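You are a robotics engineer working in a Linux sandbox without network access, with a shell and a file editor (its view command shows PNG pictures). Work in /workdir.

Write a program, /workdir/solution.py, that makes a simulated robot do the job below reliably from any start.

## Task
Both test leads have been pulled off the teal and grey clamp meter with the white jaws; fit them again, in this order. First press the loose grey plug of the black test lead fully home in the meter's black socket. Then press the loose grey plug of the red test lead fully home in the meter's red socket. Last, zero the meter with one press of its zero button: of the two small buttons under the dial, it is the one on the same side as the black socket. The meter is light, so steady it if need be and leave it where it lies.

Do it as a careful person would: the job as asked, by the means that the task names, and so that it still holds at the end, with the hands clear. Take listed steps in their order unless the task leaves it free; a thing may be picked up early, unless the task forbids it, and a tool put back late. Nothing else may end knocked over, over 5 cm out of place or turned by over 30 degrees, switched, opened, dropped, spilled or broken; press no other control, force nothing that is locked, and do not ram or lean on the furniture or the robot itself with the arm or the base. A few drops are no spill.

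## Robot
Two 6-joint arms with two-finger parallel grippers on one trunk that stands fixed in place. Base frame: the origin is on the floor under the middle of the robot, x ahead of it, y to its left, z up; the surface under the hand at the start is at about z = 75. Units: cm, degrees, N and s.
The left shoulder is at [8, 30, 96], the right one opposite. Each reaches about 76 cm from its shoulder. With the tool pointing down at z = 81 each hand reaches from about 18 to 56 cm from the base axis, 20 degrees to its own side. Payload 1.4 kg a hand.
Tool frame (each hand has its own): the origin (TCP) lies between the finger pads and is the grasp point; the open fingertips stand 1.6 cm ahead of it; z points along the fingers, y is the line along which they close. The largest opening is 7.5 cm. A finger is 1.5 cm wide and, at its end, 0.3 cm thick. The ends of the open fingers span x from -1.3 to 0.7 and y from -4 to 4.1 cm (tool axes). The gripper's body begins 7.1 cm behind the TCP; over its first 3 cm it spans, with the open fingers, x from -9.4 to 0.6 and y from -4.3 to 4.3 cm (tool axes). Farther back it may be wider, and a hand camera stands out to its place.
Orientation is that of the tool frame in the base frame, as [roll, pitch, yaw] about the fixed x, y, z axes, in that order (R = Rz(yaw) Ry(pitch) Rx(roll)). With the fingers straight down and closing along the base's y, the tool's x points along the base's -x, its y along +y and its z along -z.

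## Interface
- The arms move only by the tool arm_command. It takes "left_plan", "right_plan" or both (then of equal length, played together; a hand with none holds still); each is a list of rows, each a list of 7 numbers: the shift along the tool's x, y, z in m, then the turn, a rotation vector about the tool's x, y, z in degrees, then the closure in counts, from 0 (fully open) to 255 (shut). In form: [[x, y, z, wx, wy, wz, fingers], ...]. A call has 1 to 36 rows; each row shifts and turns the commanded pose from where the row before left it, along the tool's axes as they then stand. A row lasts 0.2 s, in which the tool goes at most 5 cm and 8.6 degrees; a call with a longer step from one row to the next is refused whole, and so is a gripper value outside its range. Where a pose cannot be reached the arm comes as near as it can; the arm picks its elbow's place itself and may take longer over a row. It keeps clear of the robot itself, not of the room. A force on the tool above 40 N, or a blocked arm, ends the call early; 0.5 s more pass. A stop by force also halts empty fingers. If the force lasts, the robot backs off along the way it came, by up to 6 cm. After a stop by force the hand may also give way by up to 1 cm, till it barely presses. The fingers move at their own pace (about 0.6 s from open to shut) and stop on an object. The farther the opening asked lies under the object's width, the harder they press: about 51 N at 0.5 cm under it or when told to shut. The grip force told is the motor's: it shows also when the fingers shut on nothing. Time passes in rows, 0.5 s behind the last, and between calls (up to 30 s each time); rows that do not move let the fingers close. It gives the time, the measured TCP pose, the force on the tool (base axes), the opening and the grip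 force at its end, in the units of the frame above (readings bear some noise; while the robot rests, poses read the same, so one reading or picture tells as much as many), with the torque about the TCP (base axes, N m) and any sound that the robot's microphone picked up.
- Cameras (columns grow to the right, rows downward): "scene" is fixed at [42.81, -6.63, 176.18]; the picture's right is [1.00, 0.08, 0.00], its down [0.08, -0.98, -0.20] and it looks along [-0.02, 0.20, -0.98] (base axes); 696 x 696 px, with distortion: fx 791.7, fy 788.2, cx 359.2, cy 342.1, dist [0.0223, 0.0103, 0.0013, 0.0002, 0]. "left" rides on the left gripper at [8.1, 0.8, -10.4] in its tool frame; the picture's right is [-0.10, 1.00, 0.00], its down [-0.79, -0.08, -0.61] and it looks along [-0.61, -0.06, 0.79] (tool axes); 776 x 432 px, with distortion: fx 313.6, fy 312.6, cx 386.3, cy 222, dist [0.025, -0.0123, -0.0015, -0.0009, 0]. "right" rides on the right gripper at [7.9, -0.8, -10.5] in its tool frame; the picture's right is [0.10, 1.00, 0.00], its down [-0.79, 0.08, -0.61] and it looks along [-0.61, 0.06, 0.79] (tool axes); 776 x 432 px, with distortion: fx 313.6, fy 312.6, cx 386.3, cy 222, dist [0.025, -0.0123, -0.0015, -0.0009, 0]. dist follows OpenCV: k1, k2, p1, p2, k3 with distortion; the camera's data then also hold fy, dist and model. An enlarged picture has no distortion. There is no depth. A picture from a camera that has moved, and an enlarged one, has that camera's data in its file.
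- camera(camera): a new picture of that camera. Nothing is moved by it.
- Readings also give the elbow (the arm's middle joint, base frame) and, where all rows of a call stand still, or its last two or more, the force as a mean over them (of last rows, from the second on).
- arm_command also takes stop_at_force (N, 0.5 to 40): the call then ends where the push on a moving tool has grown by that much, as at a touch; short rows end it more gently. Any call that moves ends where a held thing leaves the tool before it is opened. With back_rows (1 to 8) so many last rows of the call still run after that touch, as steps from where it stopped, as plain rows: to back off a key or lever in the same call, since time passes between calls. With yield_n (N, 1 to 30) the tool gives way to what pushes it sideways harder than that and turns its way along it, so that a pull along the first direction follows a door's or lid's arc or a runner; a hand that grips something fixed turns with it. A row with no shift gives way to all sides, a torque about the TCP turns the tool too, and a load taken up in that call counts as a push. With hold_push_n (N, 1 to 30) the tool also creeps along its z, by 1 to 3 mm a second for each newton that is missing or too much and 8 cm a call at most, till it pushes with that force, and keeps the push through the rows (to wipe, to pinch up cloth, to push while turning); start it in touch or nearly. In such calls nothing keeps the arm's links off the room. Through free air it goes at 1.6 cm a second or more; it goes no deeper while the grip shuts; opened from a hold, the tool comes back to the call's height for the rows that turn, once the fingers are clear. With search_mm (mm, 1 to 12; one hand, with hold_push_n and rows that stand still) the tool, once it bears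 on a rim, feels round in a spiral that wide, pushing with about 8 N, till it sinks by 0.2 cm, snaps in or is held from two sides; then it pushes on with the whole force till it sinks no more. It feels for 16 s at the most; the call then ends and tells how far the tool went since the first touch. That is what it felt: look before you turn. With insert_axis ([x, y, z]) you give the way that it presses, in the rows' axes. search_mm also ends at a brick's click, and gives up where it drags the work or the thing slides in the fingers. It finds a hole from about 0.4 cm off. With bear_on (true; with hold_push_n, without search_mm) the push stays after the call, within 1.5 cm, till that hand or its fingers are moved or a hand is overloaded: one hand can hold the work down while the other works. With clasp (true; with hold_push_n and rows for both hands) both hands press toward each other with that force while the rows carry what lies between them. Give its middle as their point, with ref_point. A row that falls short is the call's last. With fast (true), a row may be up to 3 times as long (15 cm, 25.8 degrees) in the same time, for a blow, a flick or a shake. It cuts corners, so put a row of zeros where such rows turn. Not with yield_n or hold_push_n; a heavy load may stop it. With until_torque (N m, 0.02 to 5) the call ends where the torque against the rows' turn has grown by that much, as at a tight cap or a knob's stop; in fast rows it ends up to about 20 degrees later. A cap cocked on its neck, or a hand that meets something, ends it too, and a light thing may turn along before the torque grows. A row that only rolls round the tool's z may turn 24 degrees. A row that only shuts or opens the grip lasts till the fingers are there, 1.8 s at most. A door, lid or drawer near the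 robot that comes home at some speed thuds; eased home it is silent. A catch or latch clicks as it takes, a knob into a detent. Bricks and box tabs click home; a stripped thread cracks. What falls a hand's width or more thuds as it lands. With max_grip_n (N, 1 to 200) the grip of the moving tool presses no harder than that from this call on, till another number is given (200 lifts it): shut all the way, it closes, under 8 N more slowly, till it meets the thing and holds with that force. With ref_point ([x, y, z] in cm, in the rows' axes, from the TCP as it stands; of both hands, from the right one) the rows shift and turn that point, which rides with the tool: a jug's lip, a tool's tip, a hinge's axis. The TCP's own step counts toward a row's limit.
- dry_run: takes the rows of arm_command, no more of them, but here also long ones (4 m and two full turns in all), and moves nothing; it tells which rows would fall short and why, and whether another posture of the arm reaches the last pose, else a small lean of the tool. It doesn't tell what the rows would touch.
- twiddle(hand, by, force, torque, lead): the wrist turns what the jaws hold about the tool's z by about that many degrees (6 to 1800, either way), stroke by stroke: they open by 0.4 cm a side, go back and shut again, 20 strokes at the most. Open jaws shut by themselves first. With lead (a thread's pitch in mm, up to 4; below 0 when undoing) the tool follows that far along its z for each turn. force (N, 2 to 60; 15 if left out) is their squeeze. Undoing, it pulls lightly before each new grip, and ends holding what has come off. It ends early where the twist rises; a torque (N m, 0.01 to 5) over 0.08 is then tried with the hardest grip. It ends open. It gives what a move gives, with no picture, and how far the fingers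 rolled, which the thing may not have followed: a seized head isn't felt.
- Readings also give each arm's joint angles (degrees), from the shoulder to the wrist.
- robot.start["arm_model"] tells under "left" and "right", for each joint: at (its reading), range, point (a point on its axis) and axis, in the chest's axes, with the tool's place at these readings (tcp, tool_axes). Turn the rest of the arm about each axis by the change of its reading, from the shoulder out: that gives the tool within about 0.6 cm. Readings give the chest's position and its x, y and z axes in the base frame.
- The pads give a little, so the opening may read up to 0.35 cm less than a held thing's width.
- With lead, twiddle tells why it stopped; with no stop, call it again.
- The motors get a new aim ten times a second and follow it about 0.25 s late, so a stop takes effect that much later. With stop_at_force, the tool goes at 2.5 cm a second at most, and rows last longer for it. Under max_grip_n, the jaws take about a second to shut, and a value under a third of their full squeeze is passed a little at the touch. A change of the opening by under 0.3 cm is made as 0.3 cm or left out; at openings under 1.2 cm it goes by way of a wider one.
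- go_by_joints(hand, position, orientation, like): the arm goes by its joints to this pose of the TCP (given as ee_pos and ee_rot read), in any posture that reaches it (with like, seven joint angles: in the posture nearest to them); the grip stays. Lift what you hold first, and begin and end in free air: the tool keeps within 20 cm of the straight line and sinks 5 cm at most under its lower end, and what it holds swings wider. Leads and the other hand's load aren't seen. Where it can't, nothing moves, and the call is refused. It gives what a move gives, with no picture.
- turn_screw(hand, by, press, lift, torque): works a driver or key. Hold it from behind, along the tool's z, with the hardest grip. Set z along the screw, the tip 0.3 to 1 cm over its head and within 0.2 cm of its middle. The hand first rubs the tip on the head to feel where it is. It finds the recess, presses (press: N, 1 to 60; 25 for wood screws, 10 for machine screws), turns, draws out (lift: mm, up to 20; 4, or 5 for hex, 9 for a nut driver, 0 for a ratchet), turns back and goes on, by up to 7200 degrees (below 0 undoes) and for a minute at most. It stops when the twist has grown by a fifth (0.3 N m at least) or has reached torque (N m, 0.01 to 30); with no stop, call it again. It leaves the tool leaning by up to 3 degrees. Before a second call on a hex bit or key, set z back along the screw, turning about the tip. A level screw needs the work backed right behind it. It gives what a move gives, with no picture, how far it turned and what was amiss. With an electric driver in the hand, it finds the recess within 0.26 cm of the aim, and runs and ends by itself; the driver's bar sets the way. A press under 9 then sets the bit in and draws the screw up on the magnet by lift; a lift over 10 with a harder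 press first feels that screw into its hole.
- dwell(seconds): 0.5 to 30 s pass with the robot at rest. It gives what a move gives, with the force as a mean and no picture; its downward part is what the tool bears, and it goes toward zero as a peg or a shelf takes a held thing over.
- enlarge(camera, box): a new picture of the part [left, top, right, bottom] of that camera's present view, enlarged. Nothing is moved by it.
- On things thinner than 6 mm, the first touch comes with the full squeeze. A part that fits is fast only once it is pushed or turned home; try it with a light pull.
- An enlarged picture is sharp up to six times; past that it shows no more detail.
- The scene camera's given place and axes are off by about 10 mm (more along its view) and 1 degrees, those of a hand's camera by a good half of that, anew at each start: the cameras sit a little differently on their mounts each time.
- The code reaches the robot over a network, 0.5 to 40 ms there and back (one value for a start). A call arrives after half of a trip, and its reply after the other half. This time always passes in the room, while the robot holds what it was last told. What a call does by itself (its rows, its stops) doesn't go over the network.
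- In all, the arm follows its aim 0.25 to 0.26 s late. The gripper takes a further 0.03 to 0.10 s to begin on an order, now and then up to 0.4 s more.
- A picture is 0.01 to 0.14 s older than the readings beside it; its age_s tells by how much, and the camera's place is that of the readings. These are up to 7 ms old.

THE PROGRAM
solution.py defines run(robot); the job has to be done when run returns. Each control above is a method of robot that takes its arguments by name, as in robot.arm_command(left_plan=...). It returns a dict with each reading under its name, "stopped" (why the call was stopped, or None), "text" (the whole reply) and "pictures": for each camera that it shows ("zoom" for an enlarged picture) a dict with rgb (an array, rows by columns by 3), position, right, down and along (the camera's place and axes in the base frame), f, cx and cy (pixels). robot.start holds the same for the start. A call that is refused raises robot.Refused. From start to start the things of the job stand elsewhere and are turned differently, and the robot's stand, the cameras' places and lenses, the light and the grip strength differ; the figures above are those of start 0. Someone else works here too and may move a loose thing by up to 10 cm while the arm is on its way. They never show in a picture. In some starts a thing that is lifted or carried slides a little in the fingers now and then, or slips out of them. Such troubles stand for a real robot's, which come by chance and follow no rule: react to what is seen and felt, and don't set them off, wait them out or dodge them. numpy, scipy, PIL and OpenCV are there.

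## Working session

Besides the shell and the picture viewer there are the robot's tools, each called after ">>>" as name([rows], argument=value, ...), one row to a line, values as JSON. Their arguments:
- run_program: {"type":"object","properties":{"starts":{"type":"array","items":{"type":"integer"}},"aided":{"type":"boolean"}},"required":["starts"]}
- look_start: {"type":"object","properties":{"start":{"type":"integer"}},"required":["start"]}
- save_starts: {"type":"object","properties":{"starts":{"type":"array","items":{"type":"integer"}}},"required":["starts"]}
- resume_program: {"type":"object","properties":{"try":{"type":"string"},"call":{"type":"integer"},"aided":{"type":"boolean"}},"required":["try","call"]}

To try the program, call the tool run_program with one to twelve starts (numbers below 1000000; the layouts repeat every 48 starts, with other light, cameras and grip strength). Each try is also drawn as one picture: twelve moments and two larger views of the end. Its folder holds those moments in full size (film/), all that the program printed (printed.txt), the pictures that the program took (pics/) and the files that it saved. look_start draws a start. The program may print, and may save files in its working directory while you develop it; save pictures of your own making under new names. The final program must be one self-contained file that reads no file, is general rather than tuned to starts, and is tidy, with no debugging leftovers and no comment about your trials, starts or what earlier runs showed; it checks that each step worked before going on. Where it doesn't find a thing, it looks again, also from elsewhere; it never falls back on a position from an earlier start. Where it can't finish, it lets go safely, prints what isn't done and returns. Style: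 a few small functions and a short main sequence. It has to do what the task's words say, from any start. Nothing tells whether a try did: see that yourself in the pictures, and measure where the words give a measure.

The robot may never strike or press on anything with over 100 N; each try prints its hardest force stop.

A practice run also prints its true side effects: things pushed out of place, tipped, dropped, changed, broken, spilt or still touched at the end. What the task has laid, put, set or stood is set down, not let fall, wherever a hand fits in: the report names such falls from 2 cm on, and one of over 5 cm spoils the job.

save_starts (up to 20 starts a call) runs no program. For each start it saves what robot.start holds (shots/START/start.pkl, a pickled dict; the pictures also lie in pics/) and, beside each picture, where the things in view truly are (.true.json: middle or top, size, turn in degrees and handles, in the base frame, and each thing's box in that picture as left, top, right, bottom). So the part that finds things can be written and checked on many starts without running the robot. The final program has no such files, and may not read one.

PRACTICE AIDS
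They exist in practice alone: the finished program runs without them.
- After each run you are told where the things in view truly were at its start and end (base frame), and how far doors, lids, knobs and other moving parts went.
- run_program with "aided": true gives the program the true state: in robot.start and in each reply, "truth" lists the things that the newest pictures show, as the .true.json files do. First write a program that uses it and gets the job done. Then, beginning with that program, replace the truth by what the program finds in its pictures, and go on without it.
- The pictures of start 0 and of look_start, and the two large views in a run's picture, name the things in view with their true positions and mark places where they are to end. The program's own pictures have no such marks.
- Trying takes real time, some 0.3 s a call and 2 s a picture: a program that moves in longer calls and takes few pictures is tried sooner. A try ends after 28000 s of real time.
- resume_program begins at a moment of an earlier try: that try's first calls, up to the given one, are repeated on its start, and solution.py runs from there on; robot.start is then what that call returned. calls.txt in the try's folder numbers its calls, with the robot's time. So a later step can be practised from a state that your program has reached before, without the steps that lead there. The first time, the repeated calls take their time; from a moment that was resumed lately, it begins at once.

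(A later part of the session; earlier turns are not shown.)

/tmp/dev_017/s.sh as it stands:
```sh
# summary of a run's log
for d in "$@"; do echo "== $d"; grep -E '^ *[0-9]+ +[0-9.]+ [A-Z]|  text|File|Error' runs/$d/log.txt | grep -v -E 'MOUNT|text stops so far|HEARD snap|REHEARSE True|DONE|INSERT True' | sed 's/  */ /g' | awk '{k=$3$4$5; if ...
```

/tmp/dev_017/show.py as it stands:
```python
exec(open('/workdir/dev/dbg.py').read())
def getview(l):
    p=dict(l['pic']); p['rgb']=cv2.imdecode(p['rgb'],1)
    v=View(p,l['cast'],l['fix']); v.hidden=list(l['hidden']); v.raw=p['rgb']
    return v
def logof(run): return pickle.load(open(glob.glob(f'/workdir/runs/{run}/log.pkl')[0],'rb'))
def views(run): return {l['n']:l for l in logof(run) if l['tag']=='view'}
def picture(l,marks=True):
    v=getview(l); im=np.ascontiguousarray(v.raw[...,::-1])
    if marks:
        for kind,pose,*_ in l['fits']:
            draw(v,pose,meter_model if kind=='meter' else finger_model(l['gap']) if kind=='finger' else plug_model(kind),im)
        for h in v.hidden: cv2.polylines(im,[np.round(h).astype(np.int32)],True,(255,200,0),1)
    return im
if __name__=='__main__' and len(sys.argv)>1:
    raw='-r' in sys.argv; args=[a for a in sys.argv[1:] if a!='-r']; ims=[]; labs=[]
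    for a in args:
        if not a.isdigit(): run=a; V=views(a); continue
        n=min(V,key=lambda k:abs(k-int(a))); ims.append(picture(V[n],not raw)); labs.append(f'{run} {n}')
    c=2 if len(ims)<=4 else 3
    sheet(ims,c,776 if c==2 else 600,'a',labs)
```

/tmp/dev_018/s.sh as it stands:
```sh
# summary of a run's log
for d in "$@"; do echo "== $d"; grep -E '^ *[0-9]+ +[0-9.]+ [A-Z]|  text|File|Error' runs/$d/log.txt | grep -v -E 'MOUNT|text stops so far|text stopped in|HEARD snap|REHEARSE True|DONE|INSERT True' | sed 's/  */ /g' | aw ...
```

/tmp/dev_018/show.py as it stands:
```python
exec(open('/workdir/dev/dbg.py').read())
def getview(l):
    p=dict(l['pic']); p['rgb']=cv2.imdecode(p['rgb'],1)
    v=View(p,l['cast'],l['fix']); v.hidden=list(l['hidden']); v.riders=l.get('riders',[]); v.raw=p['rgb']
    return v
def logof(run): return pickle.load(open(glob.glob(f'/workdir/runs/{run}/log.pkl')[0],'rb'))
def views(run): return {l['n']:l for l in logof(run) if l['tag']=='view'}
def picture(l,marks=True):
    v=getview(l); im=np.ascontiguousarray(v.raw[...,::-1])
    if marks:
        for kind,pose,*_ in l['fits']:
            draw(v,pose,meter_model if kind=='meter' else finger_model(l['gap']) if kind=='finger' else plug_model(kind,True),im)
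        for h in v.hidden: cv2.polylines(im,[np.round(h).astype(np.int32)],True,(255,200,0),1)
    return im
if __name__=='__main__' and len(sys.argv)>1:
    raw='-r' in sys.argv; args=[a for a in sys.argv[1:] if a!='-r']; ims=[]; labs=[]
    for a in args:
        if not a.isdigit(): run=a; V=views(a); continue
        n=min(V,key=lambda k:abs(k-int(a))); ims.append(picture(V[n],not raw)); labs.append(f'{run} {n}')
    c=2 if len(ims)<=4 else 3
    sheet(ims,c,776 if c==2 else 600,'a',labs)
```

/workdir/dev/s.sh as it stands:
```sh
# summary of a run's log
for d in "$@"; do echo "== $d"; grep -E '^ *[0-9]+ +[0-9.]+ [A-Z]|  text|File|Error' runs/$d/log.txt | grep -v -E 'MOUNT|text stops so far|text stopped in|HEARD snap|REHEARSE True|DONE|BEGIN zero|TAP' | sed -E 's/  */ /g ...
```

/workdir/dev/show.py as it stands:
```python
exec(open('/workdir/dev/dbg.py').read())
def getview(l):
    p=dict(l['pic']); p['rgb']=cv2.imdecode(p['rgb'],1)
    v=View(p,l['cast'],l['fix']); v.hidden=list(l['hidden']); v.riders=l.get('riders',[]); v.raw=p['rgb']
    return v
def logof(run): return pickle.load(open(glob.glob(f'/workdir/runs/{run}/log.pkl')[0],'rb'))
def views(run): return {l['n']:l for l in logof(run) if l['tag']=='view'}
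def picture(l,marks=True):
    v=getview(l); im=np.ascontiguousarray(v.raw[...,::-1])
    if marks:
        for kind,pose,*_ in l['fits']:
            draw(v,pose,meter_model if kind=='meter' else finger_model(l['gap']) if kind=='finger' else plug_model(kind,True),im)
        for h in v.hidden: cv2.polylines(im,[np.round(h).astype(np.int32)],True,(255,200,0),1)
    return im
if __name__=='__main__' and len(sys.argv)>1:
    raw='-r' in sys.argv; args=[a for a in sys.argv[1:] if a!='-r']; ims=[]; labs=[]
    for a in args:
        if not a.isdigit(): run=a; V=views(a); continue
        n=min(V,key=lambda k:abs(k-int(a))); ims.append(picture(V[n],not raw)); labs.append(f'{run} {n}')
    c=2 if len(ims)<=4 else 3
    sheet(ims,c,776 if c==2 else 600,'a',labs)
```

```bash
cd /workdir; sed -n '/^ 39 /,/^ 63 /p' runs/022_start5/log.txt | cut -c1-200; sed -n '/^ 92 /,/^101 /p' runs/022_start5/log.txt | cut -c1-200; python3 dev/show.py 022_start5 34 41 59 62 100 133
```

```text
 39  54.4  fit left black [58.41 -1.24 83.52] z[-0.02  0.07  1.  ] h169 0.51 26 moved [ 0.03 -0.08  0.05] 0
 39  54.4  fit left black [58.41 -1.24 83.52] z[-0.02  0.07  1.  ] h169 0.53 28 moved [ 0.01 -0.   -0.  ] 0
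 39  54.4 CARRY yaw 126 h-13 t41 r-3
 39  54.4  settle [ 2.37 -1.38 -2.82] 19.4
 40  61.3   move l 11 [60.07 -2.8  83.23] h-32 t41 r1 lag [-0.05  0.21 -0.74] F [ 0.6 -0.4  1.1] gap 1.01 lee15
 41  61.3  fit left black [60.62 -3.09 81.01] z[-0.03  0.02  1.  ] h150 0.44 24 moved [-0.05  0.05 -0.03] 0
 41  61.3  fit left black [60.1  -2.69 81.26] z[-0.02  0.01  1.  ] h151 0.52 26 moved [-0.53  0.4   0.25] 1
 42  61.3  fit left meter [61.36 -3.42 78.83] z[-0.04  0.02  1.  ] h24 0.60 205 moved [0.04 0.23 0.15] 1
 43  61.3  fit left meter [61.39 -3.44 78.81] z[-0.04  0.02  1.  ] h24 0.67 268 moved [0.07 0.21 0.13] 0
 43  61.3   base [-0.47 -0.5   2.26]
 43  61.3  settle [ 0.14  0.72 -0.22] 0.2
 44  67.5   move l 9 [60.   -2.02 82.35] h-32 t41 r1 lag [ 0.15  0.14 -0.08] F [-2.3  0.9  0. ] gap 1.01 lee16
 45  67.5  fit left black [60.55 -2.3  80.14] z[-0.02  0.01  1.  ] h150 0.42 22 moved [-0.04  0.05 -0.02] 0
 45  67.5  fit left black [60.59 -2.32 80.12] z[-0.01 -0.    1.  ] h150 0.45 23 moved [ 0.04 -0.03 -0.02] 1
 46  67.5  fit left meter [61.34 -3.49 78.82] z[-0.04  0.01  1.  ] h24 0.72 237 moved [-0.05 -0.05  0.01] 0
 46  67.5   base [-0.17  0.32  1.38]
 46  67.5  settle [ 0.16 -0.14  0.67] 1.0
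 47  71.5   move l 9 [60.26 -2.1  83.23] h-31 t42 r1 lag [ 0.02  0.1  -0.29] F [ 2.3 -2.1  0.5] gap 1.01 lee16
 48  71.5  fit left black [60.91 -2.35 81.02] z[-0.05  0.01  1.  ] h150 0.43 23 moved [ 0.01  0.08 -0.03] 0
 48  71.5  fit left black [60.74 -2.23 81.12] z[-0.09  0.05  0.99] h146 0.51 25 moved [-0.17  0.13  0.1 ] 5
 49  71.5  fit left meter [61.35 -3.42 78.84] z[-0.04  0.01  1.  ] h24 0.50 169 moved [0.   0.07 0.02] 0
 50  71.5  fit left meter [61.34 -3.41 78.83] z[-0.03  0.01  1.  ] h24 0.62 243 moved [-0.    0.08  0.01] 1
 50  71.5   base [0.04 0.02 2.24]
 50  71.5  nudge [-0.07  0.02 -1.35]
 51  78.2   move l 4 [60.24 -2.1  82.35] h-31 t42 r1 lag [-0.03  0.12 -0.77] F [-3.   1.7  1.4] gap 1.01 lee18
 52  78.2  fit left black [60.85 -2.4  80.15] z[-0.04  0.02  1.  ] h150 0.43 23 moved [-0.04  0.04 -0.02] 1
 52  78.2  fit left black [61.19 -2.69 79.97] z[0.07 0.02 1.  ] h152 0.51 28 moved [ 0.34 -0.29 -0.19] 7
 53  78.2  fit left meter [61.27 -3.51 78.8 ] z[-0.04  0.02  1.  ] h24 0.60 197 moved [-0.07 -0.1  -0.03] 0
 54  78.2  fit left meter [61.32 -3.55 78.77] z[-0.03  0.01  1.  ] h24 0.66 248 moved [-0.02 -0.14 -0.06] 0
 54  78.2   base [0.09 0.16 1.43]
 54  78.2  nudge [-0.08 -0.12 -0.53]
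 55  85.2   move l 3 [60.29 -2.24 82.03] h-32 t42 r1 lag [-0.15  0.14 -0.99] F [0.7 0.  1.6] gap 1.01 lee18
 56  85.2  fit left black [60.9  -2.54 79.78] z[-0.05  0.03  1.  ] h150 0.49 27 moved [-0.04  0.07 -0.08] 0
 56  85.2  fit left black [60.89 -2.53 79.78] z[-0.05  0.03  1.  ] h149 0.48 26 moved [-0.01  0.    0.  ] 1
 57  85.2  fit left meter [61.25 -3.5  78.78] z[-0.04  0.02  1.  ] h24 0.73 235 moved [-0.08  0.05  0.01] 0
 57  85.2   base [ 0.11 -0.09  1.1 ]
 57  85.2  nudge [-0.22  0.09 -0.21]
 58  87.7   move l 2 [60.08 -2.2  81.6 ] h-32 t42 r0 lag [-0.1   0.17 -0.8 ] F [ 0.7 -0.7  0.6] gap 1.01 lee18
 59  87.7  fit left black [60.68 -2.52 79.37] z[-0.04  0.03  1.  ] h150 0.46 25 moved [-0.03  0.05 -0.06] 0
 59  87.7  fit left black [60.69 -2.53 79.36] z[-0.04  0.03  1.  ] h149 0.49 26 moved [ 0.02 -0.01 -0.01] 1
 60  87.7  fit left meter [61.27 -3.5  78.78] z[-0.04  0.02  1.  ] h24 0.71 220 moved [ 0.02 -0.   -0.  ] 0
 60  87.7   base [-0.11  0.06  0.68]
 60  87.7  nudge [ 0.07  0.04 -0.92]
 61  91.5   move l 5 [60.22 -2.21 81.25] h-32 t42 r0 lag [-0.17  0.22 -1.38] F [-6.4  2.5  2.3] gap 1.01 lee18
 62  91.5  fit left black [60.73 -2.52 79.19] z[-0.03  0.02  1.  ] h150 0.37 18 moved [-0.14  0.08  0.12] 1
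 62  91.5  fit left black [61.22 -2.65 79.18] z[-0.08  0.02  1.  ] h150 0.33 17 moved [ 0.49 -0.13 -0.02] 3
 62  91.5 PRINT Starting this step again: the plug has turned in the fingers.
 62  91.5 BEGIN lay_down
 63  93.8   move l 3 [59.66 -1.85 82.25] h-32 t40 r0 lag [ 0.39 -0.14  1.62] F [ 1.1 -0.8 -3. ] gap 1.01 lee16
 92 152.8  fit left black [54.3  -0.01 75.26] z[-0.16  0.05  0.99] h134 0.92 107 moved [-0.08 -0.02  0.02] 1
 92 152.8 GRASP left seat [54.3  -0.01 75.26] z[-0.16  0.05  0.99] h134 cost 15.5 flip 1 h-45 t48 r5 right 0
 92 152.8  settle [ 2.   -2.19 -3.74] 1.3
 93 158.6   move l 10 [52.94  0.49 80.08] h-45 t49 r5 lag [ 0.28 -0.11 -0.26] F [-4.1  3.2  1.7] gap 2.59 lee44
 94 158.6  fit left black [54.3   0.15 75.32] z[-0.16  0.04  0.99] h135 0.83 90 moved [0.   0.16 0.06] 1
 94 158.6  nudge [ 0.08  0.4  -0.19]
 95 159.9   move l 2 [53.32  0.77 80.  ] h-45 t49 r4 lag [ 0.04  0.   -0.37] F [-3.4  0.9  1.5] gap 2.59 lee44
 96 159.9  fit left black [54.48 -0.07 75.22] z[-0.17  0.05  0.98] h135 0.79 88 moved [ 0.17 -0.22 -0.09] 1
 96 159.9  nudge [ 0.25 -0.17 -2.48]
 97 162.7   move l 10 [53.31  0.74 77.39] h-46 t48 r4 lag [ 0.26 -0.11 -0.28] F [-3.9  2.1  2.2] gap 2.59 lee44
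 98 164.4   move l 3 [53.58  0.56 77.62] h-46 t49 r4 lag [-0.01  0.07 -0.51] F [-4.2  1.4  1.4] gap 1.01 lee44
 98 164.4 TAKEN 1.01
 99 165.5   move l 3 [52.8   1.45 79.77] h-46 t49 r4 lag [-0.05  0.02  0.54] F [ 2.8 -2.8 -2.5] gap 1.01 lee46
100 165.5  fit left black [53.96  0.46 77.6 ] z[-0.16  0.06  0.99] h134 0.24 13 moved [ 0.07 -0.09  0.  ] 0
100 165.5  fit left black [53.06  1.5  77.66] z[-0.23  0.13  0.96] h128 0.52 24 moved [-0.89  1.05  0.06] 8
100 165.5 PRINT Starting this step again: the plug has turned in the fingers.
100 165.5 BEGIN lay_down
101 167.8   move l 3 [52.38  1.69 83.17] h-46 t48 r4 lag [ 0.37 -0.22  1.14] F [ 0.2 -0.4 -2.7] gap 1.01 lee44
```

View /workdir/viz/a.png

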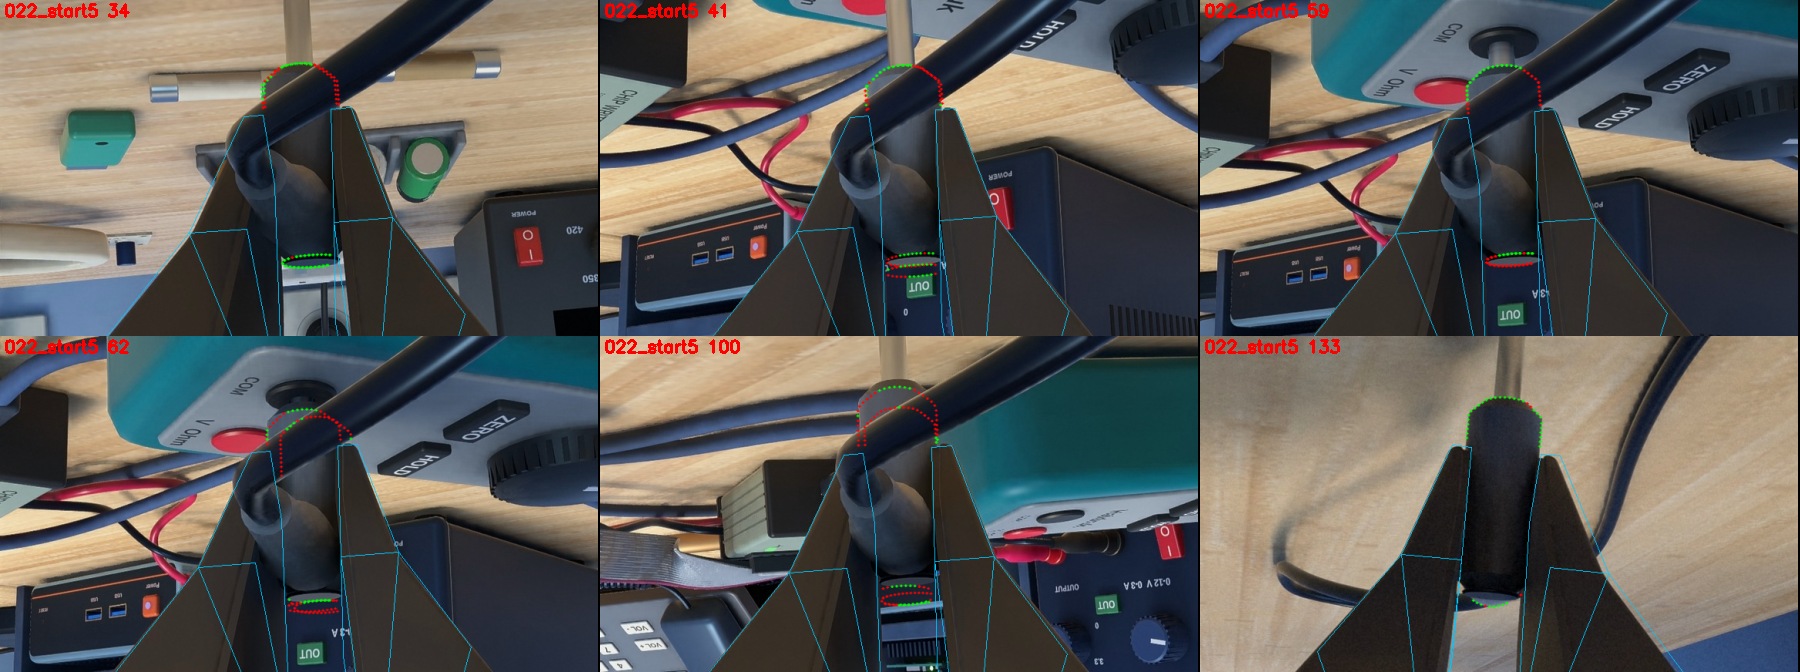

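```bash
cd /workdir; W=200 N=30 sh dev/s.sh 022_start15; sed -n '/^ 3[4-9] /,/^ 45 /p' runs/022_start15/log.txt | cut -c1-170;  sed -n '/^19[3-9] /,/^200 /p' runs/022_start15/log.txt | cut -c1-170; python3 dev/show.py 022_start15 41 43 95 190 199 225
```

```text
== 022_start15

13 SURVEY [61.41 -6.48 78.1 ] h-2 
22 PLUG black [44.31 17.75 75.01] h-116 ease -73 
24 GRASP right seat [44.18 17.47 74.99] h-115 cost 6.5 flip 1 h65 t35 r-0 right 0 | 37 TAKEN 0.98
44 PRINT AGAIN: the socket is out of reach with this grasp. | 44 BEGIN lay_down
57 SURVEY [61.42 -6.48 78.1 ] h-2 
66 PLUG black [53.74 -3.72 75.41] h147 ease 16 
68 GRASP left hand over [53.78 -4.95 76.89] h147 cost 34.8 flip 1 h-33 t44 r-0 right 0 | 74 TAKEN 0.53 | 77 BEGIN hand_over | 88 TAKEN 0.98
96 PRINT AGAIN: the socket is out of reach with this grasp. | 96 BEGIN lay_down
109 SURVEY [61.42 -6.48 78.1 ] h-2 
119 PLUG black [ 51.1 -10.91 75.05] h62 ease 19 
121 GRASP right seat [ 51.48 -11.2 74.44] h63 cost 9.8 flip 0 h63 t42 r-7 right 0 | 129 TAKEN 0.98 | 136 CARRY yaw 48 h57 t37 r-4 | 149 PRESS 16 | 154 INSERT True
156 SURVEY [61.35 -6.37 78.1 ] h-2 
165 PLUG red [45.73 3.41 75.01] h-27 ease 87 
167 GRASP right seat [45.71 3.09 75.23] h-25 cost 21.5 flip 0 h-25 t39 r-2 right 0 | 176 TAKEN 0.98 | 186 CARRY yaw 60 h61 t36 r-4
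199 PRINT AGAIN: the plug has turned in the fingers. | 199 BEGIN lay_down
212 SURVEY [61.31 -6.49 78.1 ] h-1 
276 PRINT AGAIN: the red plug is not to be seen.
277 SURVEY [61.31 -6.5 78.1 ] h-1 
296 LATE
 34  47.4  fit right black [44.13 17.49 75.19] z[-0.01  0.    1.  ] h-115 0.91 95 moved [-0.02 -0.03  0.01] 0
 34  47.4  nudge [ 0.   -0.19 -1.54]
 35  49.6   move r 7 [43.85 16.91 78.04] h62 t35 r-0 lag [-0.3  -0.12 -0.95] F [-0.9 -1.8  2.1] gap 2.62 lee19
 35  49.6  nudge [-0.01  0.02 -0.37]
 36  50.8   move r 3 [43.8  16.85 77.65] h62 t35 r-0 lag [-0.26 -0.03 -0.93] F [-2.7 -2.6  1.9] gap 2.62 lee19
 37  52.1   move r 3 [43.83 16.89 77.66] h62 t35 r-0 lag [-0.29 -0.07 -0.94] F [-0.6 -2.   1.5] gap 0.98 lee19
 37  52.1 TAKEN 0.98
 38  53.2   move r 3 [42.94 15.79 79.19] h62 t34 r0 lag [ 0.09 -0.06  0.73] F [10.3 10.  -2.8] gap 0.98 lee22
 39  53.2  fit right black [43.29 16.41 76.67] z[ 0.02 -0.01  1.  ] h-117 0.80 47 moved [ 0.03  0.02 -0.05] 1
 40  54.8   move r 4 [42.18 14.36 83.65] h62 t34 r0 lag [ 0.14 -0.15  0.75] F [ 5.   6.1 -1.1] gap 0.98 lee24
 41  54.8  fit right black [42.54 14.99 81.1 ] z[ 0.01 -0.01  1.  ] h-117 0.73 42 moved [ 0.01  0.   -0.03] 0
 42  57.7   move r 11 [58.34 -5.19 85.55] h11 t33 r-6 lag [ 0.01 -0.38 -0.32] F [-9.7 -4.4 -0.4] gap 0.98 lee17
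 43  57.7  fit right meter [61.68 -6.83 78.28] z[0.02 0.12 0.99] h-0 0.78 298 moved [ 0.41 -0.06  0.2 ] 2
 44  57.7  fit right black [59.13 -5.32 83.05] z[-0.01  0.1   1.  ] h-169 0.80 40 moved [0.05 0.02 0.04] 1
 44  57.7 PRINT Starting this step again: the socket is out of reach with this grasp.
 44  57.7 BEGIN lay_down
 45  61.7   move r 5 [52.32 -4.65 82.36] h10 t34 r-1 lag [-0.05  0.31  0.64] F [ 5.9  4.5 -1.6] gap 0.98 lee36
193 331.1  fit right meter [61.56 -6.24 78.11] z[0.01 0.11 0.99] h-0 0.71 229 moved [-0.03 -0.02  0.04] 0
193 331.1   base [-0.1  -0.15  1.96]
193 331.1  nudge [ 0.04 -0.08 -1.06]
194 334.4   move r 4 [61.26 -7.69 81.25] h54 t34 r-5 lag [-0.55  0.01 -1.17] F [ 0.8 -1.6  1.8] gap 0.98 lee17
195 334.4  fit right red [61.67 -7.54 79.24] z[-0.02  0.08  1.  ] h54 0.44 28 moved [ 0.   -0.09 -0.14] 7
195 334.4  fit right red [62.36 -6.81 78.86] z[-0.09  0.08  0.99] h57 0.39 33 moved [ 0.7   0.73 -0.37] 5
196 334.4  fit right meter [61.56 -6.18 78.1 ] z[0.01 0.11 0.99] h-0 0.67 198 moved [-0.    0.06 -0.01] 0
197 334.4  fit right meter [61.59 -6.14 78.06] z[0.01 0.11 0.99] h-0 0.79 265 moved [ 0.03  0.09 -0.05] 0
197 334.4   base [ 0.07 -0.24  1.17]
197 334.4  nudge [-0.12  0.1  -0.28]
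198 341.5   move r 2 [61.37 -7.6  81.02] h54 t34 r-5 lag [-0.77  0.02 -1.22] F [ 1.1 -0.6  1.6] gap 0.98 lee17
199 341.5  fit right red [61.72 -7.45 79.02] z[-0.02  0.09  1.  ] h56 0.31 21 moved [-0.07 -0.09 -0.13] 5
199 341.5  fit right red [62.4  -6.87 78.71] z[-0.09  0.09  0.99] h58 0.32 27 moved [ 0.68  0.58 -0.31] 4
199 341.5 PRINT Starting this step again: the plug has turned in the fingers.
199 341.5 BEGIN lay_down
200 345.3   move r 3 [60.61 -7.78 82.66] h55 t32 r-4 lag [-0.01  0.2   1.14] F [ 9.8  1.3 -3.4] gap 0.98 lee14
```

View /workdir/viz/a.png

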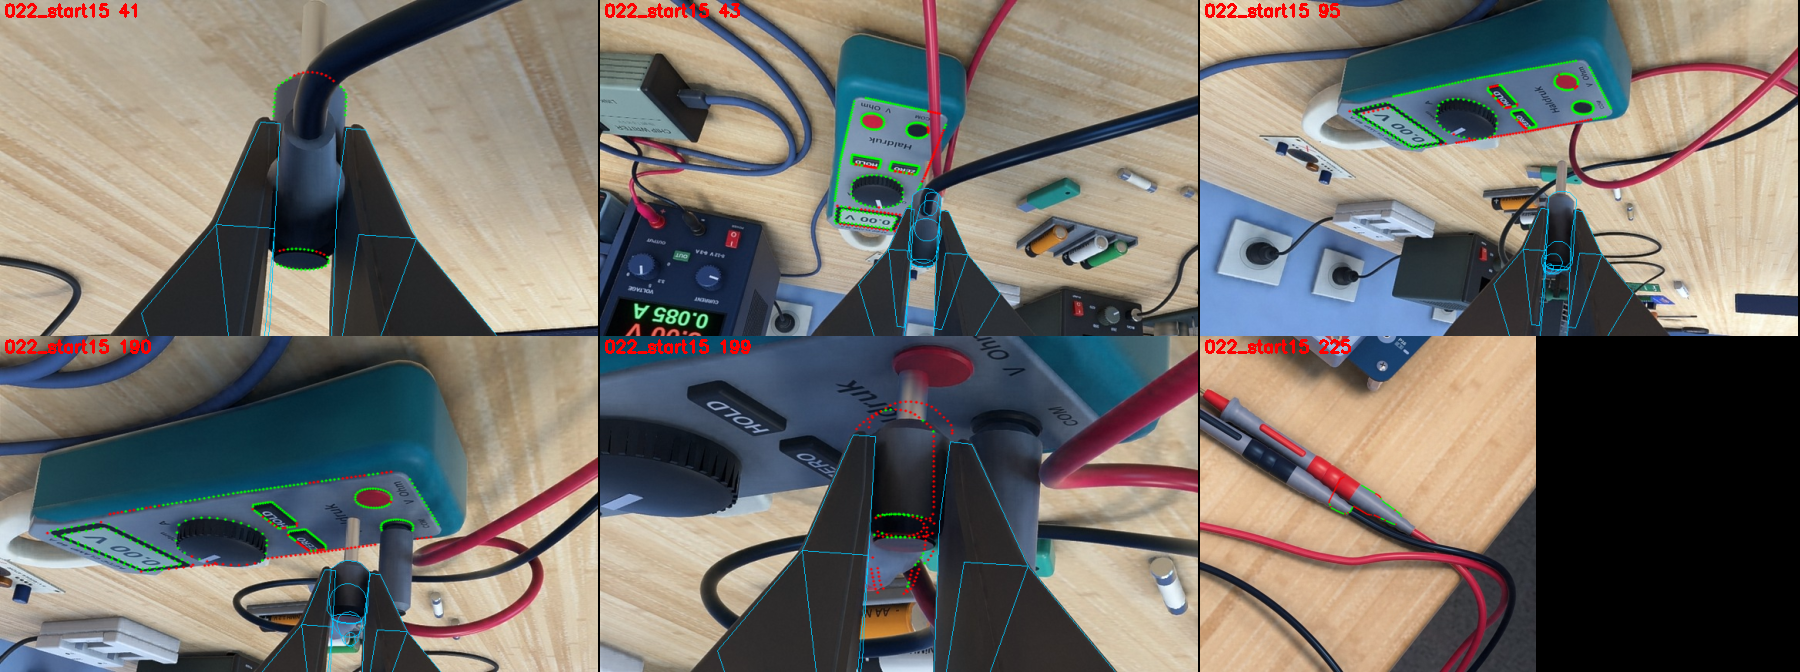

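```bash
cd /workdir; W=200 N=30 sh dev/s.sh 022_start17 022_start19 022_start25; ls runs/022_start17 runs/022_start17/film; sed -n '/^ 9[0-9] /,/^104 /p' runs/022_start17/log.txt | grep -v ' fit ' | cut -c1-170
```

```text
== 022_start17

13 SURVEY [50.04 -4.61 78.1 ] h-18 
23 PLUG black [29.65 -6.01 75.02] h6 ease -134 
25 GRASP right seat [28.51 -8.07 75.33] h3 cost 8.7 flip 0 h3 t-6 r1 right 0 | 38 TAKEN 1.14
40 PRINT AGAIN: the plug has turned in the fingers. | 40 BEGIN lay_down
51 SURVEY [50.29 -4.73 78.1 ] h-18 
60 PLUG black [32.92 0.05 75.02] h-11 ease -116 
62 GRASP right seat [32. -2.03 75.38] h-13 cost 15.9 flip 0 h-13 t-3 r-0 right 0 | 71 TAKEN 0.99 | 78 CARRY yaw 156 h137 t5 r1 | 88 PRESS 16 | 93 INSERT True
102 SURVEY [ 49.98 -13.98 78.1 ] h19 
111 PLUG red [ 40.39 -19.16 75.06] h25 free 4 ease -181 lacks 10 
113 GRASP left lay down [ 39.4 -21.72 75.84] h26 cost 58.3 flip 0 h31 t25 r-30 right 0 | 121 TAKEN 0.55 | 123 BEGIN draw_lead
132 STOPPED stopped in row 8 (left hand): the held thing left the tool; the commanded pose is now the measured one
132 PRINT AGAIN: the left arm has stopped in row 8 (left hand): the held thing left the tool; the commanded pose is now the measured one.
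140 SURVEY [ 49.7 -13.6 78.1] h18 
149 PLUG red [ 38.57 -18.31 75.01] h23 free 6 ease 162 lacks 9 
151 GRASP left lay down [ 37.84 -20.53 76. ] h24 cost 50.2 flip 1 h-155 t3 r20 right 0 | 157 TAKEN 0.53 | 159 BEGIN draw_lead
160 REHEARSE False left hand would fall short: row 18 (row 18: the arm would meet the other arm; short by 0.5 cm and 0.0 degrees; another posture of the arm reaches the last pose)
174 PRINT AGAIN: the plug has to be put down and taken anew. | 174 BEGIN lay_down
184 SURVEY [ 49.31 -13.3 78.1 ] h17 
193 PLUG red [ 33.34 -14.75 75.01] h45 ease 149 
195 GRASP right seat [ 32.17 -16.97 75.23] h43 cost 4.8 flip 0 h43 t4 r2 right 0 | 203 TAKEN 0.97 | 210 CARRY yaw -102 h-84 t5 r0 | 223 PRESS 16 | 226 PRESS 21 | 231 INSERT True
233 SURVEY [ 48.95 -13.33 78.1 ] h17  | 248 HEARD click
253 SURVEY [ 48.95 -13.33 78.1 ] h17  | 253 END
== 022_start19

13 SURVEY [48.78 -0.13 78.1 ] h-1 
22 PLUG black [30.42 4.99 75.27] h-130 ease -8 
24 GRASP left seat [31.61 6.19 75.45] h-130 cost 28.0 flip 0 h-139 t2 r13 right 20 | 30 TAKEN 0.98 | 37 CARRY yaw -36 h-34 t33 r-1 | 50 PRESS 16 | 55 INSERT True
57 SURVEY [48.69 -0.13 78.1 ] h-1 
66 PLUG red [ 39.78 -13.27 75.16] h53 ease 155 
68 GRASP right seat [ 40.45 -11.96 75.97] h52 cost 32.7 flip 0 h53 t32 r-5 right 20 | 74 TAKEN 0.98 | 81 CARRY yaw 60 h58 t37 r0
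98 PRINT AGAIN: something is in the hand's way. | 98 BEGIN lay_down
109 SURVEY [44.09 1.18 78.1 ] h-1 
173 PRINT AGAIN: the red plug is not to be seen.
174 SURVEY [44.09 1.18 78.1 ] h-1 
238 PRINT AGAIN: the red plug is not to be seen.
238 LATE
== 022_start25

13 SURVEY [45.48 -4.18 78.1 ] h-0 
22 PLUG black [44.2 2.19 75.48] h31 ease -45 
24 GRASP left hand over [42.71 2.56 75.29] h34 cost 18.0 flip 0 h29 t4 r-19 right 0 | 32 TAKEN 0.57 | 35 BEGIN hand_over
43 PRINT AGAIN: the plug is not where it was. | 46 BEGIN lay_down
57 SURVEY [45.48 -4.17 78.1 ] h-0 
66 PLUG black [ 32.62 -11.46 75.41] h10 ease -116 
71 GRASP right hand over [ 31.77 -10.32 75.96] h15 cost 17.8 flip 0 h18 t9 r9 right 0 | 77 TAKEN 0.59 | 80 BEGIN hand_over
88 PRINT AGAIN: the plug is not where it was. | 92 BEGIN lay_down
101 SURVEY [45.48 -4.17 78.1 ] h-0 
110 PLUG black [39.59 -3.04 75.55] h134 ease -24 
112 GRASP right hand over [38.2 -1.32 75.57] h134 cost 14.3 flip 1 h-50 t15 r9 right 0 | 118 TAKEN 0.51 | 121 BEGIN hand_over | 133 TAKEN 1.0 | 141 CARRY yaw 90 h-72 t12 r0 | 154 PRESS 16 | 159 INSERT
161 SURVEY [45.55 -4.21 78.1 ] h0 
170 PLUG red [ 38.4 -15.08 75.03] h-4 ease -78 
172 GRASP right seat [ 37.31 -13.84 75.04] h-4 cost 3.4 flip 0 h-4 t2 r3 right 0 | 178 TAKEN 0.97 | 185 CARRY yaw -72 h-73 t6 r-0 | 198 PRESS 16 | 201 PRESS 21 | 206 INSERT True
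208 SURVEY [45.49 -4.24 78.1 ] h0  | 220 HEARD click, click
224 SURVEY [45.49 -4.23 78.1 ] h0  | 224 END
runs/022_start17:
calls.txt
film
film.png
log.pkl
log.txt
pics
printed.txt
solution.py

runs/022_start17/film:
00_0s.png
01_17s.png
02_44s.png
03_61s.png
04_92s.png
05_116s.png
06_156s.png
07_202s.png
08_255s.png
09_323s.png
10_402s.png
11_465s.png
 90 137.9   base [0.   0.01 0.14]
 91 139.7   move r 3 [50.04 -6.01 81.07] h141 t6 r2 lag [-0.01  0.03  0.07] F [-0.6 -0.4 -1. ] gap 1.79 lee3
 92 141.4   move r 6 [50.26 -6.07 85.78] h141 t6 r2 lag [0.1  0.05 0.35] F [-4.1 -2.1 -1.6] gap 1.79 lee-1
 93 142.3   move r 2 [49.62 -6.74 86.8 ] h141 t7 r2 lag [-0.07 -0.19  0.61] F [5.6 4.7 0.6] gap 1.79 lee1
 93 142.3 INSERT True
 94 147.9   move r 25 [ 25.15 -44.91  94.  ] h-35 t15 r0 lag [-0.15 -0.09  0.  ] F [ 2.9 -0.7 -0.1] gap 1.79 lee15
102 147.9 SURVEY [ 49.98 -13.98  78.1 ] z[0.02 0.03 1.  ] h19 ['black'] False
111 147.9 PLUG red [ 40.39 -19.16  75.06] z[ 0.16 -0.05  0.99] h25 anchor [-2.35 -1.42] free 4 ease -181 lacks 10 spots 195
112 189.8   move l 22 [ 40.   -17.74  83.46] h27 t30 r-20 lag [ 0.1  -0.05 -0.41] F [-5.1 10.   0.4] gap 1.94 lee17
113 189.8 GRASP left lay down [ 39.4  -21.72  75.84] z[ 0.19 -0.01  0.98] h26 cost 58.3 flip 0 h31 t25 r-30 right 0
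113 189.8  settle [ 0.99 -1.61 -3.73] 10.2
114 199.0   move l 10 [ 41.05 -19.27  79.74] h31 t25 r-30 lag [-0.01  0.13 -0.53] F [ 0.5 -2.8  1.2] gap 1.94 lee23
116 199.0  nudge [ 0.09  0.32 -0.17]
117 202.1   move l 2 [ 41.13 -18.96  79.6 ] h30 t26 r-29 lag [ 0.03  0.09 -0.56] F [-2.3  2.6  1.9] gap 1.94 lee25
119 202.1  nudge [ 0.66 -1.08 -2.19]
120 207.2   move l 10 [ 41.79 -19.98  77.61] h30 t26 r-29 lag [ 0.01  0.05 -0.86] F [-4.2  6.1  1. ] gap 1.94 lee21
121 208.5   move l 3 [ 41.84 -20.02  77.65] h30 t26 r-29 lag [-0.04  0.09 -0.9 ] F [-2.3  3.1  2.3] gap 0.55 lee21
121 208.5 TAKEN 0.55
122 209.4   move l 2 [ 42.15 -19.55  77.8 ] h29 t26 r-28 lag [0.72 0.13 0.71] F [-4.   5.8  0.2] gap 0.55 lee21
123 209.4 BEGIN draw_lead
124 209.4 REHEARSE True every row is in reach
125 214.7   move l 4 [ 42.19 -19.62  77.76] h23 t29 r-38 lag [0.45 0.34 0.38] F [ 0.1 -0.2 -1.5] gap 0.56 lee28
126 218.0   move r 14 [ 54.01 -14.72  85.31] h19 t15 r-1 lag [-0.09 -0.08 -0.45] F [-8.  -2.9  0.8] gap 7.5 lee15
127 218.0  settle [ 0.87  0.76 -4.16] 3.5
128 224.0   move r 9 [ 55.11 -14.08  81.32] h17 t13 r1 lag [-0.28 -0.03 -0.64] F [-4.1 -1.9  1.1] gap 7.5 lee14
129 224.0  nudge [-0.25  0.13 -3.33]
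130 227.4   move r 13 [ 54.8  -13.92  78.16] h17 t13 r1 lag [-0.36 -0.11 -0.84] F [0.3 0.  1.2] gap 7.5 lee18
131 228.7   move r 3 [ 54.66 -13.94  77.98] h17 t13 r1 lag [-0.22 -0.09 -0.66] F [-2.6 -1.8  1.4] gap 5.98 lee18
132 231.3 STOPPED stopped in row 8 (left hand): the held thing left the tool; the commanded pose is now the measured one
132 231.3   text stopped in row 8 (left hand): the held thing left the tool; the commanded pose is now the measured one
132 231.3 PRINT Starting this step again: the left arm has stopped in row 8 (left hand): the held thing left the tool; the commanded pose is now the measured one.
133 232.6   move r 3 [ 54.46 -13.85  78.06] h17 t12 r1 lag [-0.02 -0.18 -0.74] F [-0.9  0.   0.3] gap 7.47 lee18
134 234.2   move r 5 [ 54.43 -13.91  82.  ] h17 t11 r1 lag [ 0.32 -0.13  0.31] F [-7.1 -2.  -1.9] gap 7.47 lee12
135 235.2   move r 2 [ 54.09 -13.98  84.14] h17 t12 r1 lag [ 0.06 -0.06  0.24] F [ 7.4  2.4 -1.4] gap 7.47 lee10
136 238.7   move r 15 [ 24.93 -44.77  94.56] h-35 t14 r0 lag [ 0.07 -0.23 -0.56] F [-0.6 -0.9  0.5] gap 7.47 lee15
137 240.4   move l 6 [ 37.61 -16.17  84.56] h22 t30 r-37 lag [-0.13  0.15  0.42] F [ 2.1 -3.8 -1. ] gap 0.0 lee13
138 241.1   move l 1 [ 37.29 -15.58  85.91] h22 t30 r-37 lag [-0.18  0.18  0.34] F [ 3.5 -4.5 -3.4] gap 0.0 lee13
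139 245.8   move l 21 [25.24 45.04 94.02] h35 t15 r0 lag [-0.24 -0.04 -0.02] F [ 2.5  0.5 -1. ] gap 0.0 lee15
140 245.8 SURVEY [ 49.7 -13.6  78.1] z[0.02 0.02 1.  ] h18 ['black'] False
149 245.8 PLUG red [ 38.57 -18.31  75.01] z[-0.04 -0.02  1.  ] h23 anchor [-2.7  -0.61] free 6 ease 162 lacks 9 spots 190
150 286.4   move l 27 [ 39.72 -16.78  84.65] h-157 t6 r30 lag [-0.08 -0.34 -0.55] F [-0.6  2.2  0.6] gap 1.9 lee11
151 286.4 GRASP left lay down [ 37.84 -20.53  76.  ] z[ 0.05 -0.01  1.  ] h24 cost 50.2 flip 1 h-155 t3 r20 right 0
151 286.4  settle [ 0.26 -1.21 -4.5 ] 11.8
152 301.3   move l 11 [ 39.79 -18.73  80.28] h-155 t3 r20 lag [ 0.07  0.1  -0.61] F [-4.   5.   0.6] gap 1.9 lee16
153 301.3  settle [ 0.43  0.59 -0.4 ] 2.3
154 303.6   move l 8 [ 40.25 -18.05  79.62] h-155 t5 r20 lag [ 0.09  0.04 -0.33] F [-3.4  2.9 -0.5] gap 1.9 lee15
155 303.6  nudge [ 0.31 -0.91 -2.06]
156 306.1   move l 9 [ 40.74 -19.06  77.91] h-155 t5 r21 lag [-0.09  0.17 -0.75] F [-5.1  5.5  1.2] gap 1.9 lee15
157 307.5   move l 3 [ 40.73 -19.11  77.93] h-155 t5 r21 lag [-0.08  0.22 -0.77] F [-3.1  5.3  1. ] gap 0.53 lee15
157 307.5 TAKEN 0.53
158 308.4   move l 2 [ 41.3  -18.53  79.18] h-155 t5 r20 lag [0.45 0.12 0.16] F [-4.6  4.3 -0.9] gap 0.53 lee12
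159 308.4 BEGIN draw_lead
160 308.4 REHEARSE False left hand would fall short: row 18 (row 18: the arm would meet the other arm; short by 0.5 cm and 0.0 degrees; another posture of the arm reaches
161 308.4 REHEARSE True every row is in reach
162 313.9   move l 7 [ 41.12 -18.21  77.97] h-155 t1 r44 lag [0.34 0.1  0.95] F [ 2.5 -4.4 -2.5] gap 0.53 lee17
163 317.4   move r 15 [ 53.46 -13.75  86.28] h18 t15 r-0 lag [ 0.05 -0.05 -1.16] F [-6.7 -2.9 -0.6] gap 7.47 lee15
164 317.4  settle [ 1.11  0.08 -5.17] 2.9
165 322.5   move r 10 [ 54.92 -13.66  81.4 ] h16 t13 r1 lag [-0.24 -0.15 -1.46] F [ 0.2 -0.2  1.1] gap 7.47 lee16
166 322.5  nudge [-0.34  0.   -3.45]
167 326.0   move r 13 [ 54.5  -13.56  78.11] h16 t14 r1 lag [-0.31 -0.3  -1.65] F [-0.1  0.5  2.5] gap 7.47 lee20
168 327.3   move r 3 [ 54.43 -13.63  77.98] h16 t13 r1 lag [-0.24 -0.23 -1.52] F [5.9 1.1 2.9] gap 5.98 lee20
169 332.6   move l 24 [ 29.47 -14.5   88.63] h-155 t0 r45 lag [-0.15  0.18  0.39] F [ 1.  -3.8 -0.7] gap 0.52 lee10
170 333.5   move l 2 [ 30.53 -14.49  87.76] h-154 t0 r44 lag [ 0.28 -0.3   0.02] F [-3.5  3.3  0.2] gap 0.52 lee10
171 334.8   move r 3 [ 54.21 -13.51  78.03] h16 t13 r1 lag [-0.02 -0.35 -1.57] F [-3.2 -1.4  1.1] gap 7.47 lee20
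172 336.3   move r 5 [ 54.06 -13.64  81.  ] h16 t11 r1 lag [ 0.41 -0.23  0.45] F [-6.7 -2.5 -2.9] gap 7.47 lee15
173 337.5   move r 3 [ 54.4  -13.61  84.31] h16 t11 r1 lag [ 0.25 -0.26  0.18] F [ 3.2  1.  -1.2] gap 7.47 lee9
174 341.0   move r 15 [ 24.88 -44.63  94.66] h-35 t14 r0 lag [ 0.12 -0.37 -0.66] F [ 3.1 -1.3  1.4] gap 7.47 lee15
174 341.0 DONE draw_lead
174 341.0 PRINT Starting this step again: the plug has to be put down and taken anew.
174 341.0 BEGIN lay_down
175 343.4   move l 5 [ 35.06 -14.32  82.42] h-151 t5 r30 lag [ 0.2   0.1  -0.32] F [-5.2  7.   0.2] gap 0.52 lee20
175 343.4  settle [ 0.2   0.11 -4.02] 0.5
176 345.5   move l 8 [ 35.41 -14.34  78.67] h-151 t5 r30 lag [ 0.04  0.26 -0.59] F [-1.4  1.6  2.5] gap 0.53 lee20
176 345.5  nudge [-0.  -0.  -0.6]
177 346.6   move l 3 [ 35.44 -14.36  78.13] h-151 t5 r30 lag [ 0.02  0.28 -0.65] F [0.  0.8 2.1] gap 0.53 lee20
177 346.6  nudge [-0.  -0.  -0.6]
178 347.8   move l 3 [ 35.49 -14.43  77.71] h-151 t5 r30 lag [-0.03  0.34 -0.84] F [-1.   0.3  1.5] gap 0.53 lee20
178 347.8  nudge [-0.  -0.  -0.6]
179 348.9   move l 3 [ 35.56 -14.51  77.66] h-151 t5 r31 lag [-0.1   0.42 -1.4 ] F [-4.   4.5  4.9] gap 0.53 lee20
179 348.9 DONE lay_down
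180 351.1   move l 3 [ 35.5  -14.59  77.77] h-151 t5 r31 lag [-0.04  0.5  -1.51] F [-0.4 -0.8  0.1] gap 1.23 lee20
181 352.6   move l 5 [ 35.22 -13.92  80.32] h-151 t5 r29 lag [ 0.24 -0.17  0.94] F [ 3.  -4.4 -3.5] gap 1.23 lee21
182 353.7   move l 3 [ 35.23 -13.85  83.83] h-151 t5 r29 lag [ 0.23 -0.24  0.88] F [ 0.2 -1.8 -2.6] gap 1.23 lee21
183 359.5   move l 26 [25.11 45.09 93.94] h34 t15 r-0 lag [-0.11 -0.09  0.06] F [5.  2.4 2. ] gap 1.23 lee15
184 359.5 SURVEY [ 49.31 -13.3   78.1 ] z[-0.    0.02  1.  ] h17 ['black'] False
193 359.5 PLUG red [ 33.34 -14.75  75.01] z[-0.01 -0.01  1.  ] h45 anchor [-23.49   0.33] free inf ease 149 lacks -inf spots 188
194 374.3   move r 13 [ 32.07 -16.71  84.39] h44 t6 r1 lag [ 0.19 -0.03 -0.94] F [-1.4 -2.2  0.4] gap 2.57 lee25
195 374.3 GRASP right seat [ 32.17 -16.97  75.23] z[ 0.04 -0.01  1.  ] h43 cost 4.8 flip 0 h43 t4 r2 right 0
195 374.3  settle [ 0.28 -0.23 -4.96] 2.8
196 381.5   move r 10 [ 32.75 -16.53  79.51] h43 t5 r2 lag [-0.11 -0.46 -1.05] F [ 0.6 -0.9  1.5] gap 2.57 lee20
197 381.5  nudge [-0.21 -0.44 -0.06]
198 382.6   move r 2 [ 32.76 -16.82  79.37] h43 t4 r1 lag [-0.31 -0.57 -1.03] F [-0.1  0.1  0.7] gap 2.57 lee19
199 382.6  nudge [-0.19 -0.13  0.01]
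200 383.8   move r 2 [ 32.48 -16.99  79.27] h43 t4 r0 lag [-0.2  -0.5  -0.98] F [-0.1 -1.   1.5] gap 2.57 lee18
201 383.8  nudge [ 0.01  0.08 -2.15]
202 386.3   move r 9 [ 32.43 -16.88  77.25] h43 t4 r0 lag [-0.19 -0.56 -1.13] F [0.4 0.1 2.4] gap 2.57 lee17
203 387.6   move r 3 [ 32.46 -16.86  77.21] h42 t4 r0 lag [-0.22 -0.58 -1.09] F [ 0.8 -0.1  1.2] gap 0.97 lee17
203 387.6 TAKEN 0.97
204 388.8   move r 3 [ 32.75 -16.44  79.68] h42 t2 r1 lag [ 0.37 -0.19 -0.36] F [ 0.7 -0.6 -3.7] gap 0.97 lee22
206 390.2   move r 4 [ 33.94 -15.42  84.03] h42 t2 r1 lag [ 0.42 -0.08 -0.23] F [-0.4 -1.5 -2.9] gap 0.97 lee30
208 395.8   move r 24 [ 48.17 -15.63  86.06] h-84 t5 r0 lag [ 0.28 -0.64 -1.  ] F [-7.1 -1.5 -0.5] gap 0.97 lee14
210 395.8 CARRY yaw -102 h-84 t5 r0
210 395.8  settle [ 1.26 -1.06 -3.92] 3.6
211 402.3   move r 9 [ 49.82 -17.14  82.46] h-88 t5 r-1 lag [-0.08 -0.29 -1.3 ] F [-0.1  0.1  1.4] gap 0.97 lee13
213 402.3   base [ 0.1  -0.71  2.29]
213 402.3  settle [-0.29  0.74 -0.17] 1.0
214 405.1   move r 9 [ 49.6  -16.39  82.46] h-87 t5 r-1 lag [-0.14 -0.31 -1.49] F [-2.6 -2.1  0.8] gap 0.97 lee13
216 405.1   base [0.12 0.05 2.3 ]
216 405.1  nudge [-0.14  0.01 -1.35]
217 406.9   move r 4 [ 49.41 -16.36  81.  ] h-87 t5 r-1 lag [-0.11 -0.33 -1.39] F [-0.4 -1.6  1.1] gap 0.97 lee13
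219 406.9   base [-0.08  0.06  0.78]
219 406.9  nudge [ 0.07  0.05 -0.98]
220 409.7   move r 5 [ 49.48 -16.31  80.52] h-87 t5 r-1 lag [-0.11 -0.33 -1.89] F [ 0.6 -0.3  4.2] gap 0.97 lee13
222 409.7   base [0.04 0.08 0.32]
223 418.2   move r 33 [ 49.39 -16.3   80.71] h-87 t5 r-2 lag [ 0.09 -0.01 -0.19] F [-0.1 -1.9 -1.6] gap 0.97 lee13
223 418.2 PRESS 16
225 418.2   base [-0.    0.05  0.42]
226 426.9 HEARD snap
226 426.9   move r 33 [ 49.22 -16.29  80.72] h-88 t6 r-3 lag [ 0.17 -0.01 -0.01] F [ 6.8  1.3 -3.4] gap 0.97 lee12
226 426.9 PRESS 21
228 426.9   base [0.06 0.08 0.22]
229 429.9   move r 3 [ 49.13 -16.32  80.76] h-88 t6 r-3 lag [ 0.26  0.02 -0.05] F [-0.6 -0.6 -1.2] gap 1.77 lee12
230 431.5   move r 5 [ 49.35 -16.28  85.53] h-88 t6 r-3 lag [ 0.16 -0.09  0.18] F [ 5.7  1.3 -2.2] gap 1.77 lee12
231 432.2   move r 1 [ 49.42 -16.26  86.72] h-88 t6 r-3 lag [ 0.12 -0.13  0.21] F [ 6.4  2.5 -1.2] gap 1.77 lee12
231 432.2 INSERT True
232 435.3   move r 13 [ 25.01 -44.6   94.65] h-35 t14 r0 lag [-0.01 -0.4  -0.65] F [ 4.4 -2.   2.7] gap 1.77 lee15
233 435.3 SURVEY [ 48.95 -13.33  78.1 ] z[-0.    0.02  1.  ] h17 ['black', 'red'] False
233 435.3 BEGIN zero_meter
234 441.4   move r 20 [ 51.81 -13.91  86.91] h106 t14 r-0 lag [-0.07 -0.15 -1.15] F [-1.1  0.  -0.4] gap 0.0 lee11
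235 441.4  settle [-0.54  0.95 -3.54] 11.7
236 447.6   move r 9 [ 51.46 -12.83  83.63] h95 t15 r2 lag [-0.15 -0.3  -1.41] F [-0.8 -1.   0.9] gap 0.0 lee17
237 447.6  nudge [-0.15 -0.21 -2.74]
238 449.9   move r 7 [ 51.26 -12.96  80.84] h95 t15 r2 lag [-0.21 -0.4  -1.38] F [5.8 2.  0.9] gap 0.0 lee22
239 449.9  nudge [ 0.12 -0.11 -0.  ]
240 451.1   move r 2 [ 51.27 -13.07  80.76] h95 t15 r2 lag [-0.1  -0.39 -1.31] F [-3.6 -1.3  0.4] gap 0.0 lee22
241 451.1  nudge [ 0.2  -0.08 -0.01]
242 452.3   move r 2 [ 51.39 -13.16  80.58] h95 t14 r2 lag [-0.04 -0.37 -1.14] F [-5.8 -1.8 -0.2] gap 0.0 lee22
243 452.3 TAP
243 452.3  nudge [ 0.07  0.07 -0.2 ]
244 453.6   move r 2 [ 51.39 -13.14  80.4 ] h95 t14 r2 lag [ 0.03 -0.32 -1.17] F [-5.2 -1.3  0.5] gap 0.0 lee22
244 453.6  nudge [ 0.07  0.05 -0.2 ]
245 454.5   move r 2 [ 51.67 -13.02  80.26] h95 t14 r1 lag [-0.18 -0.38 -1.23] F [0.8 0.3 0.5] gap 0.0 lee22
245 454.5  nudge [-0.24 -0.07 -0.19]
246 455.4   move r 2 [ 51.52 -13.06  80.04] h95 t14 r1 lag [-0.26 -0.41 -1.2 ] F [ 3.1  1.6 -0.8] gap 0.0 lee22
246 455.4  nudge [-0.1  -0.03 -0.2 ]
247 456.3   move r 2 [ 51.49 -13.06  79.9 ] h95 t14 r1 lag [-0.33 -0.44 -1.26] F [ 0.8 -0.4  1.4] gap 0.0 lee23
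247 456.3  nudge [-0.07 -0.03 -0.2 ]
248 457.2 HEARD click
248 457.2   move r 2 [ 51.48 -13.06  79.83] h95 t14 r1 lag [-0.38 -0.47 -1.39] F [4.7 0.1 3.2] gap 0.0 lee23
248 457.2  nudge [-0.06 -0.03 -0.2 ]
249 458.8   move r 5 [ 52.08 -12.71  82.41] h95 t15 r-1 lag [ 0.13 -0.08 -0.12] F [ 9.9  2.5 -0.6] gap 0.0 lee22
249 458.8 DONE zero_meter
250 460.3   move r 5 [ 52.33 -12.72  87.06] h95 t15 r-0 lag [ 0.09 -0.03  0.22] F [-7.2 -1.7 -2.9] gap 0.0 lee13
251 461.0   move r 1 [ 52.6  -12.62  88.92] h95 t15 r-1 lag [-0.12 -0.13 -0.29] F [-5.  -1.9 -2. ] gap 0.0 lee10
252 465.3   move r 19 [ 25.08 -44.55  94.64] h-35 t14 r1 lag [-0.08 -0.45 -0.64] F [ 2.4 -2.1  1.5] gap 0.0 lee15
253 465.3 SURVEY [ 48.95 -13.33  78.1 ] z[-0.    0.02  1.  ] h17 ['black', 'red'] True
253 465.3 END
```

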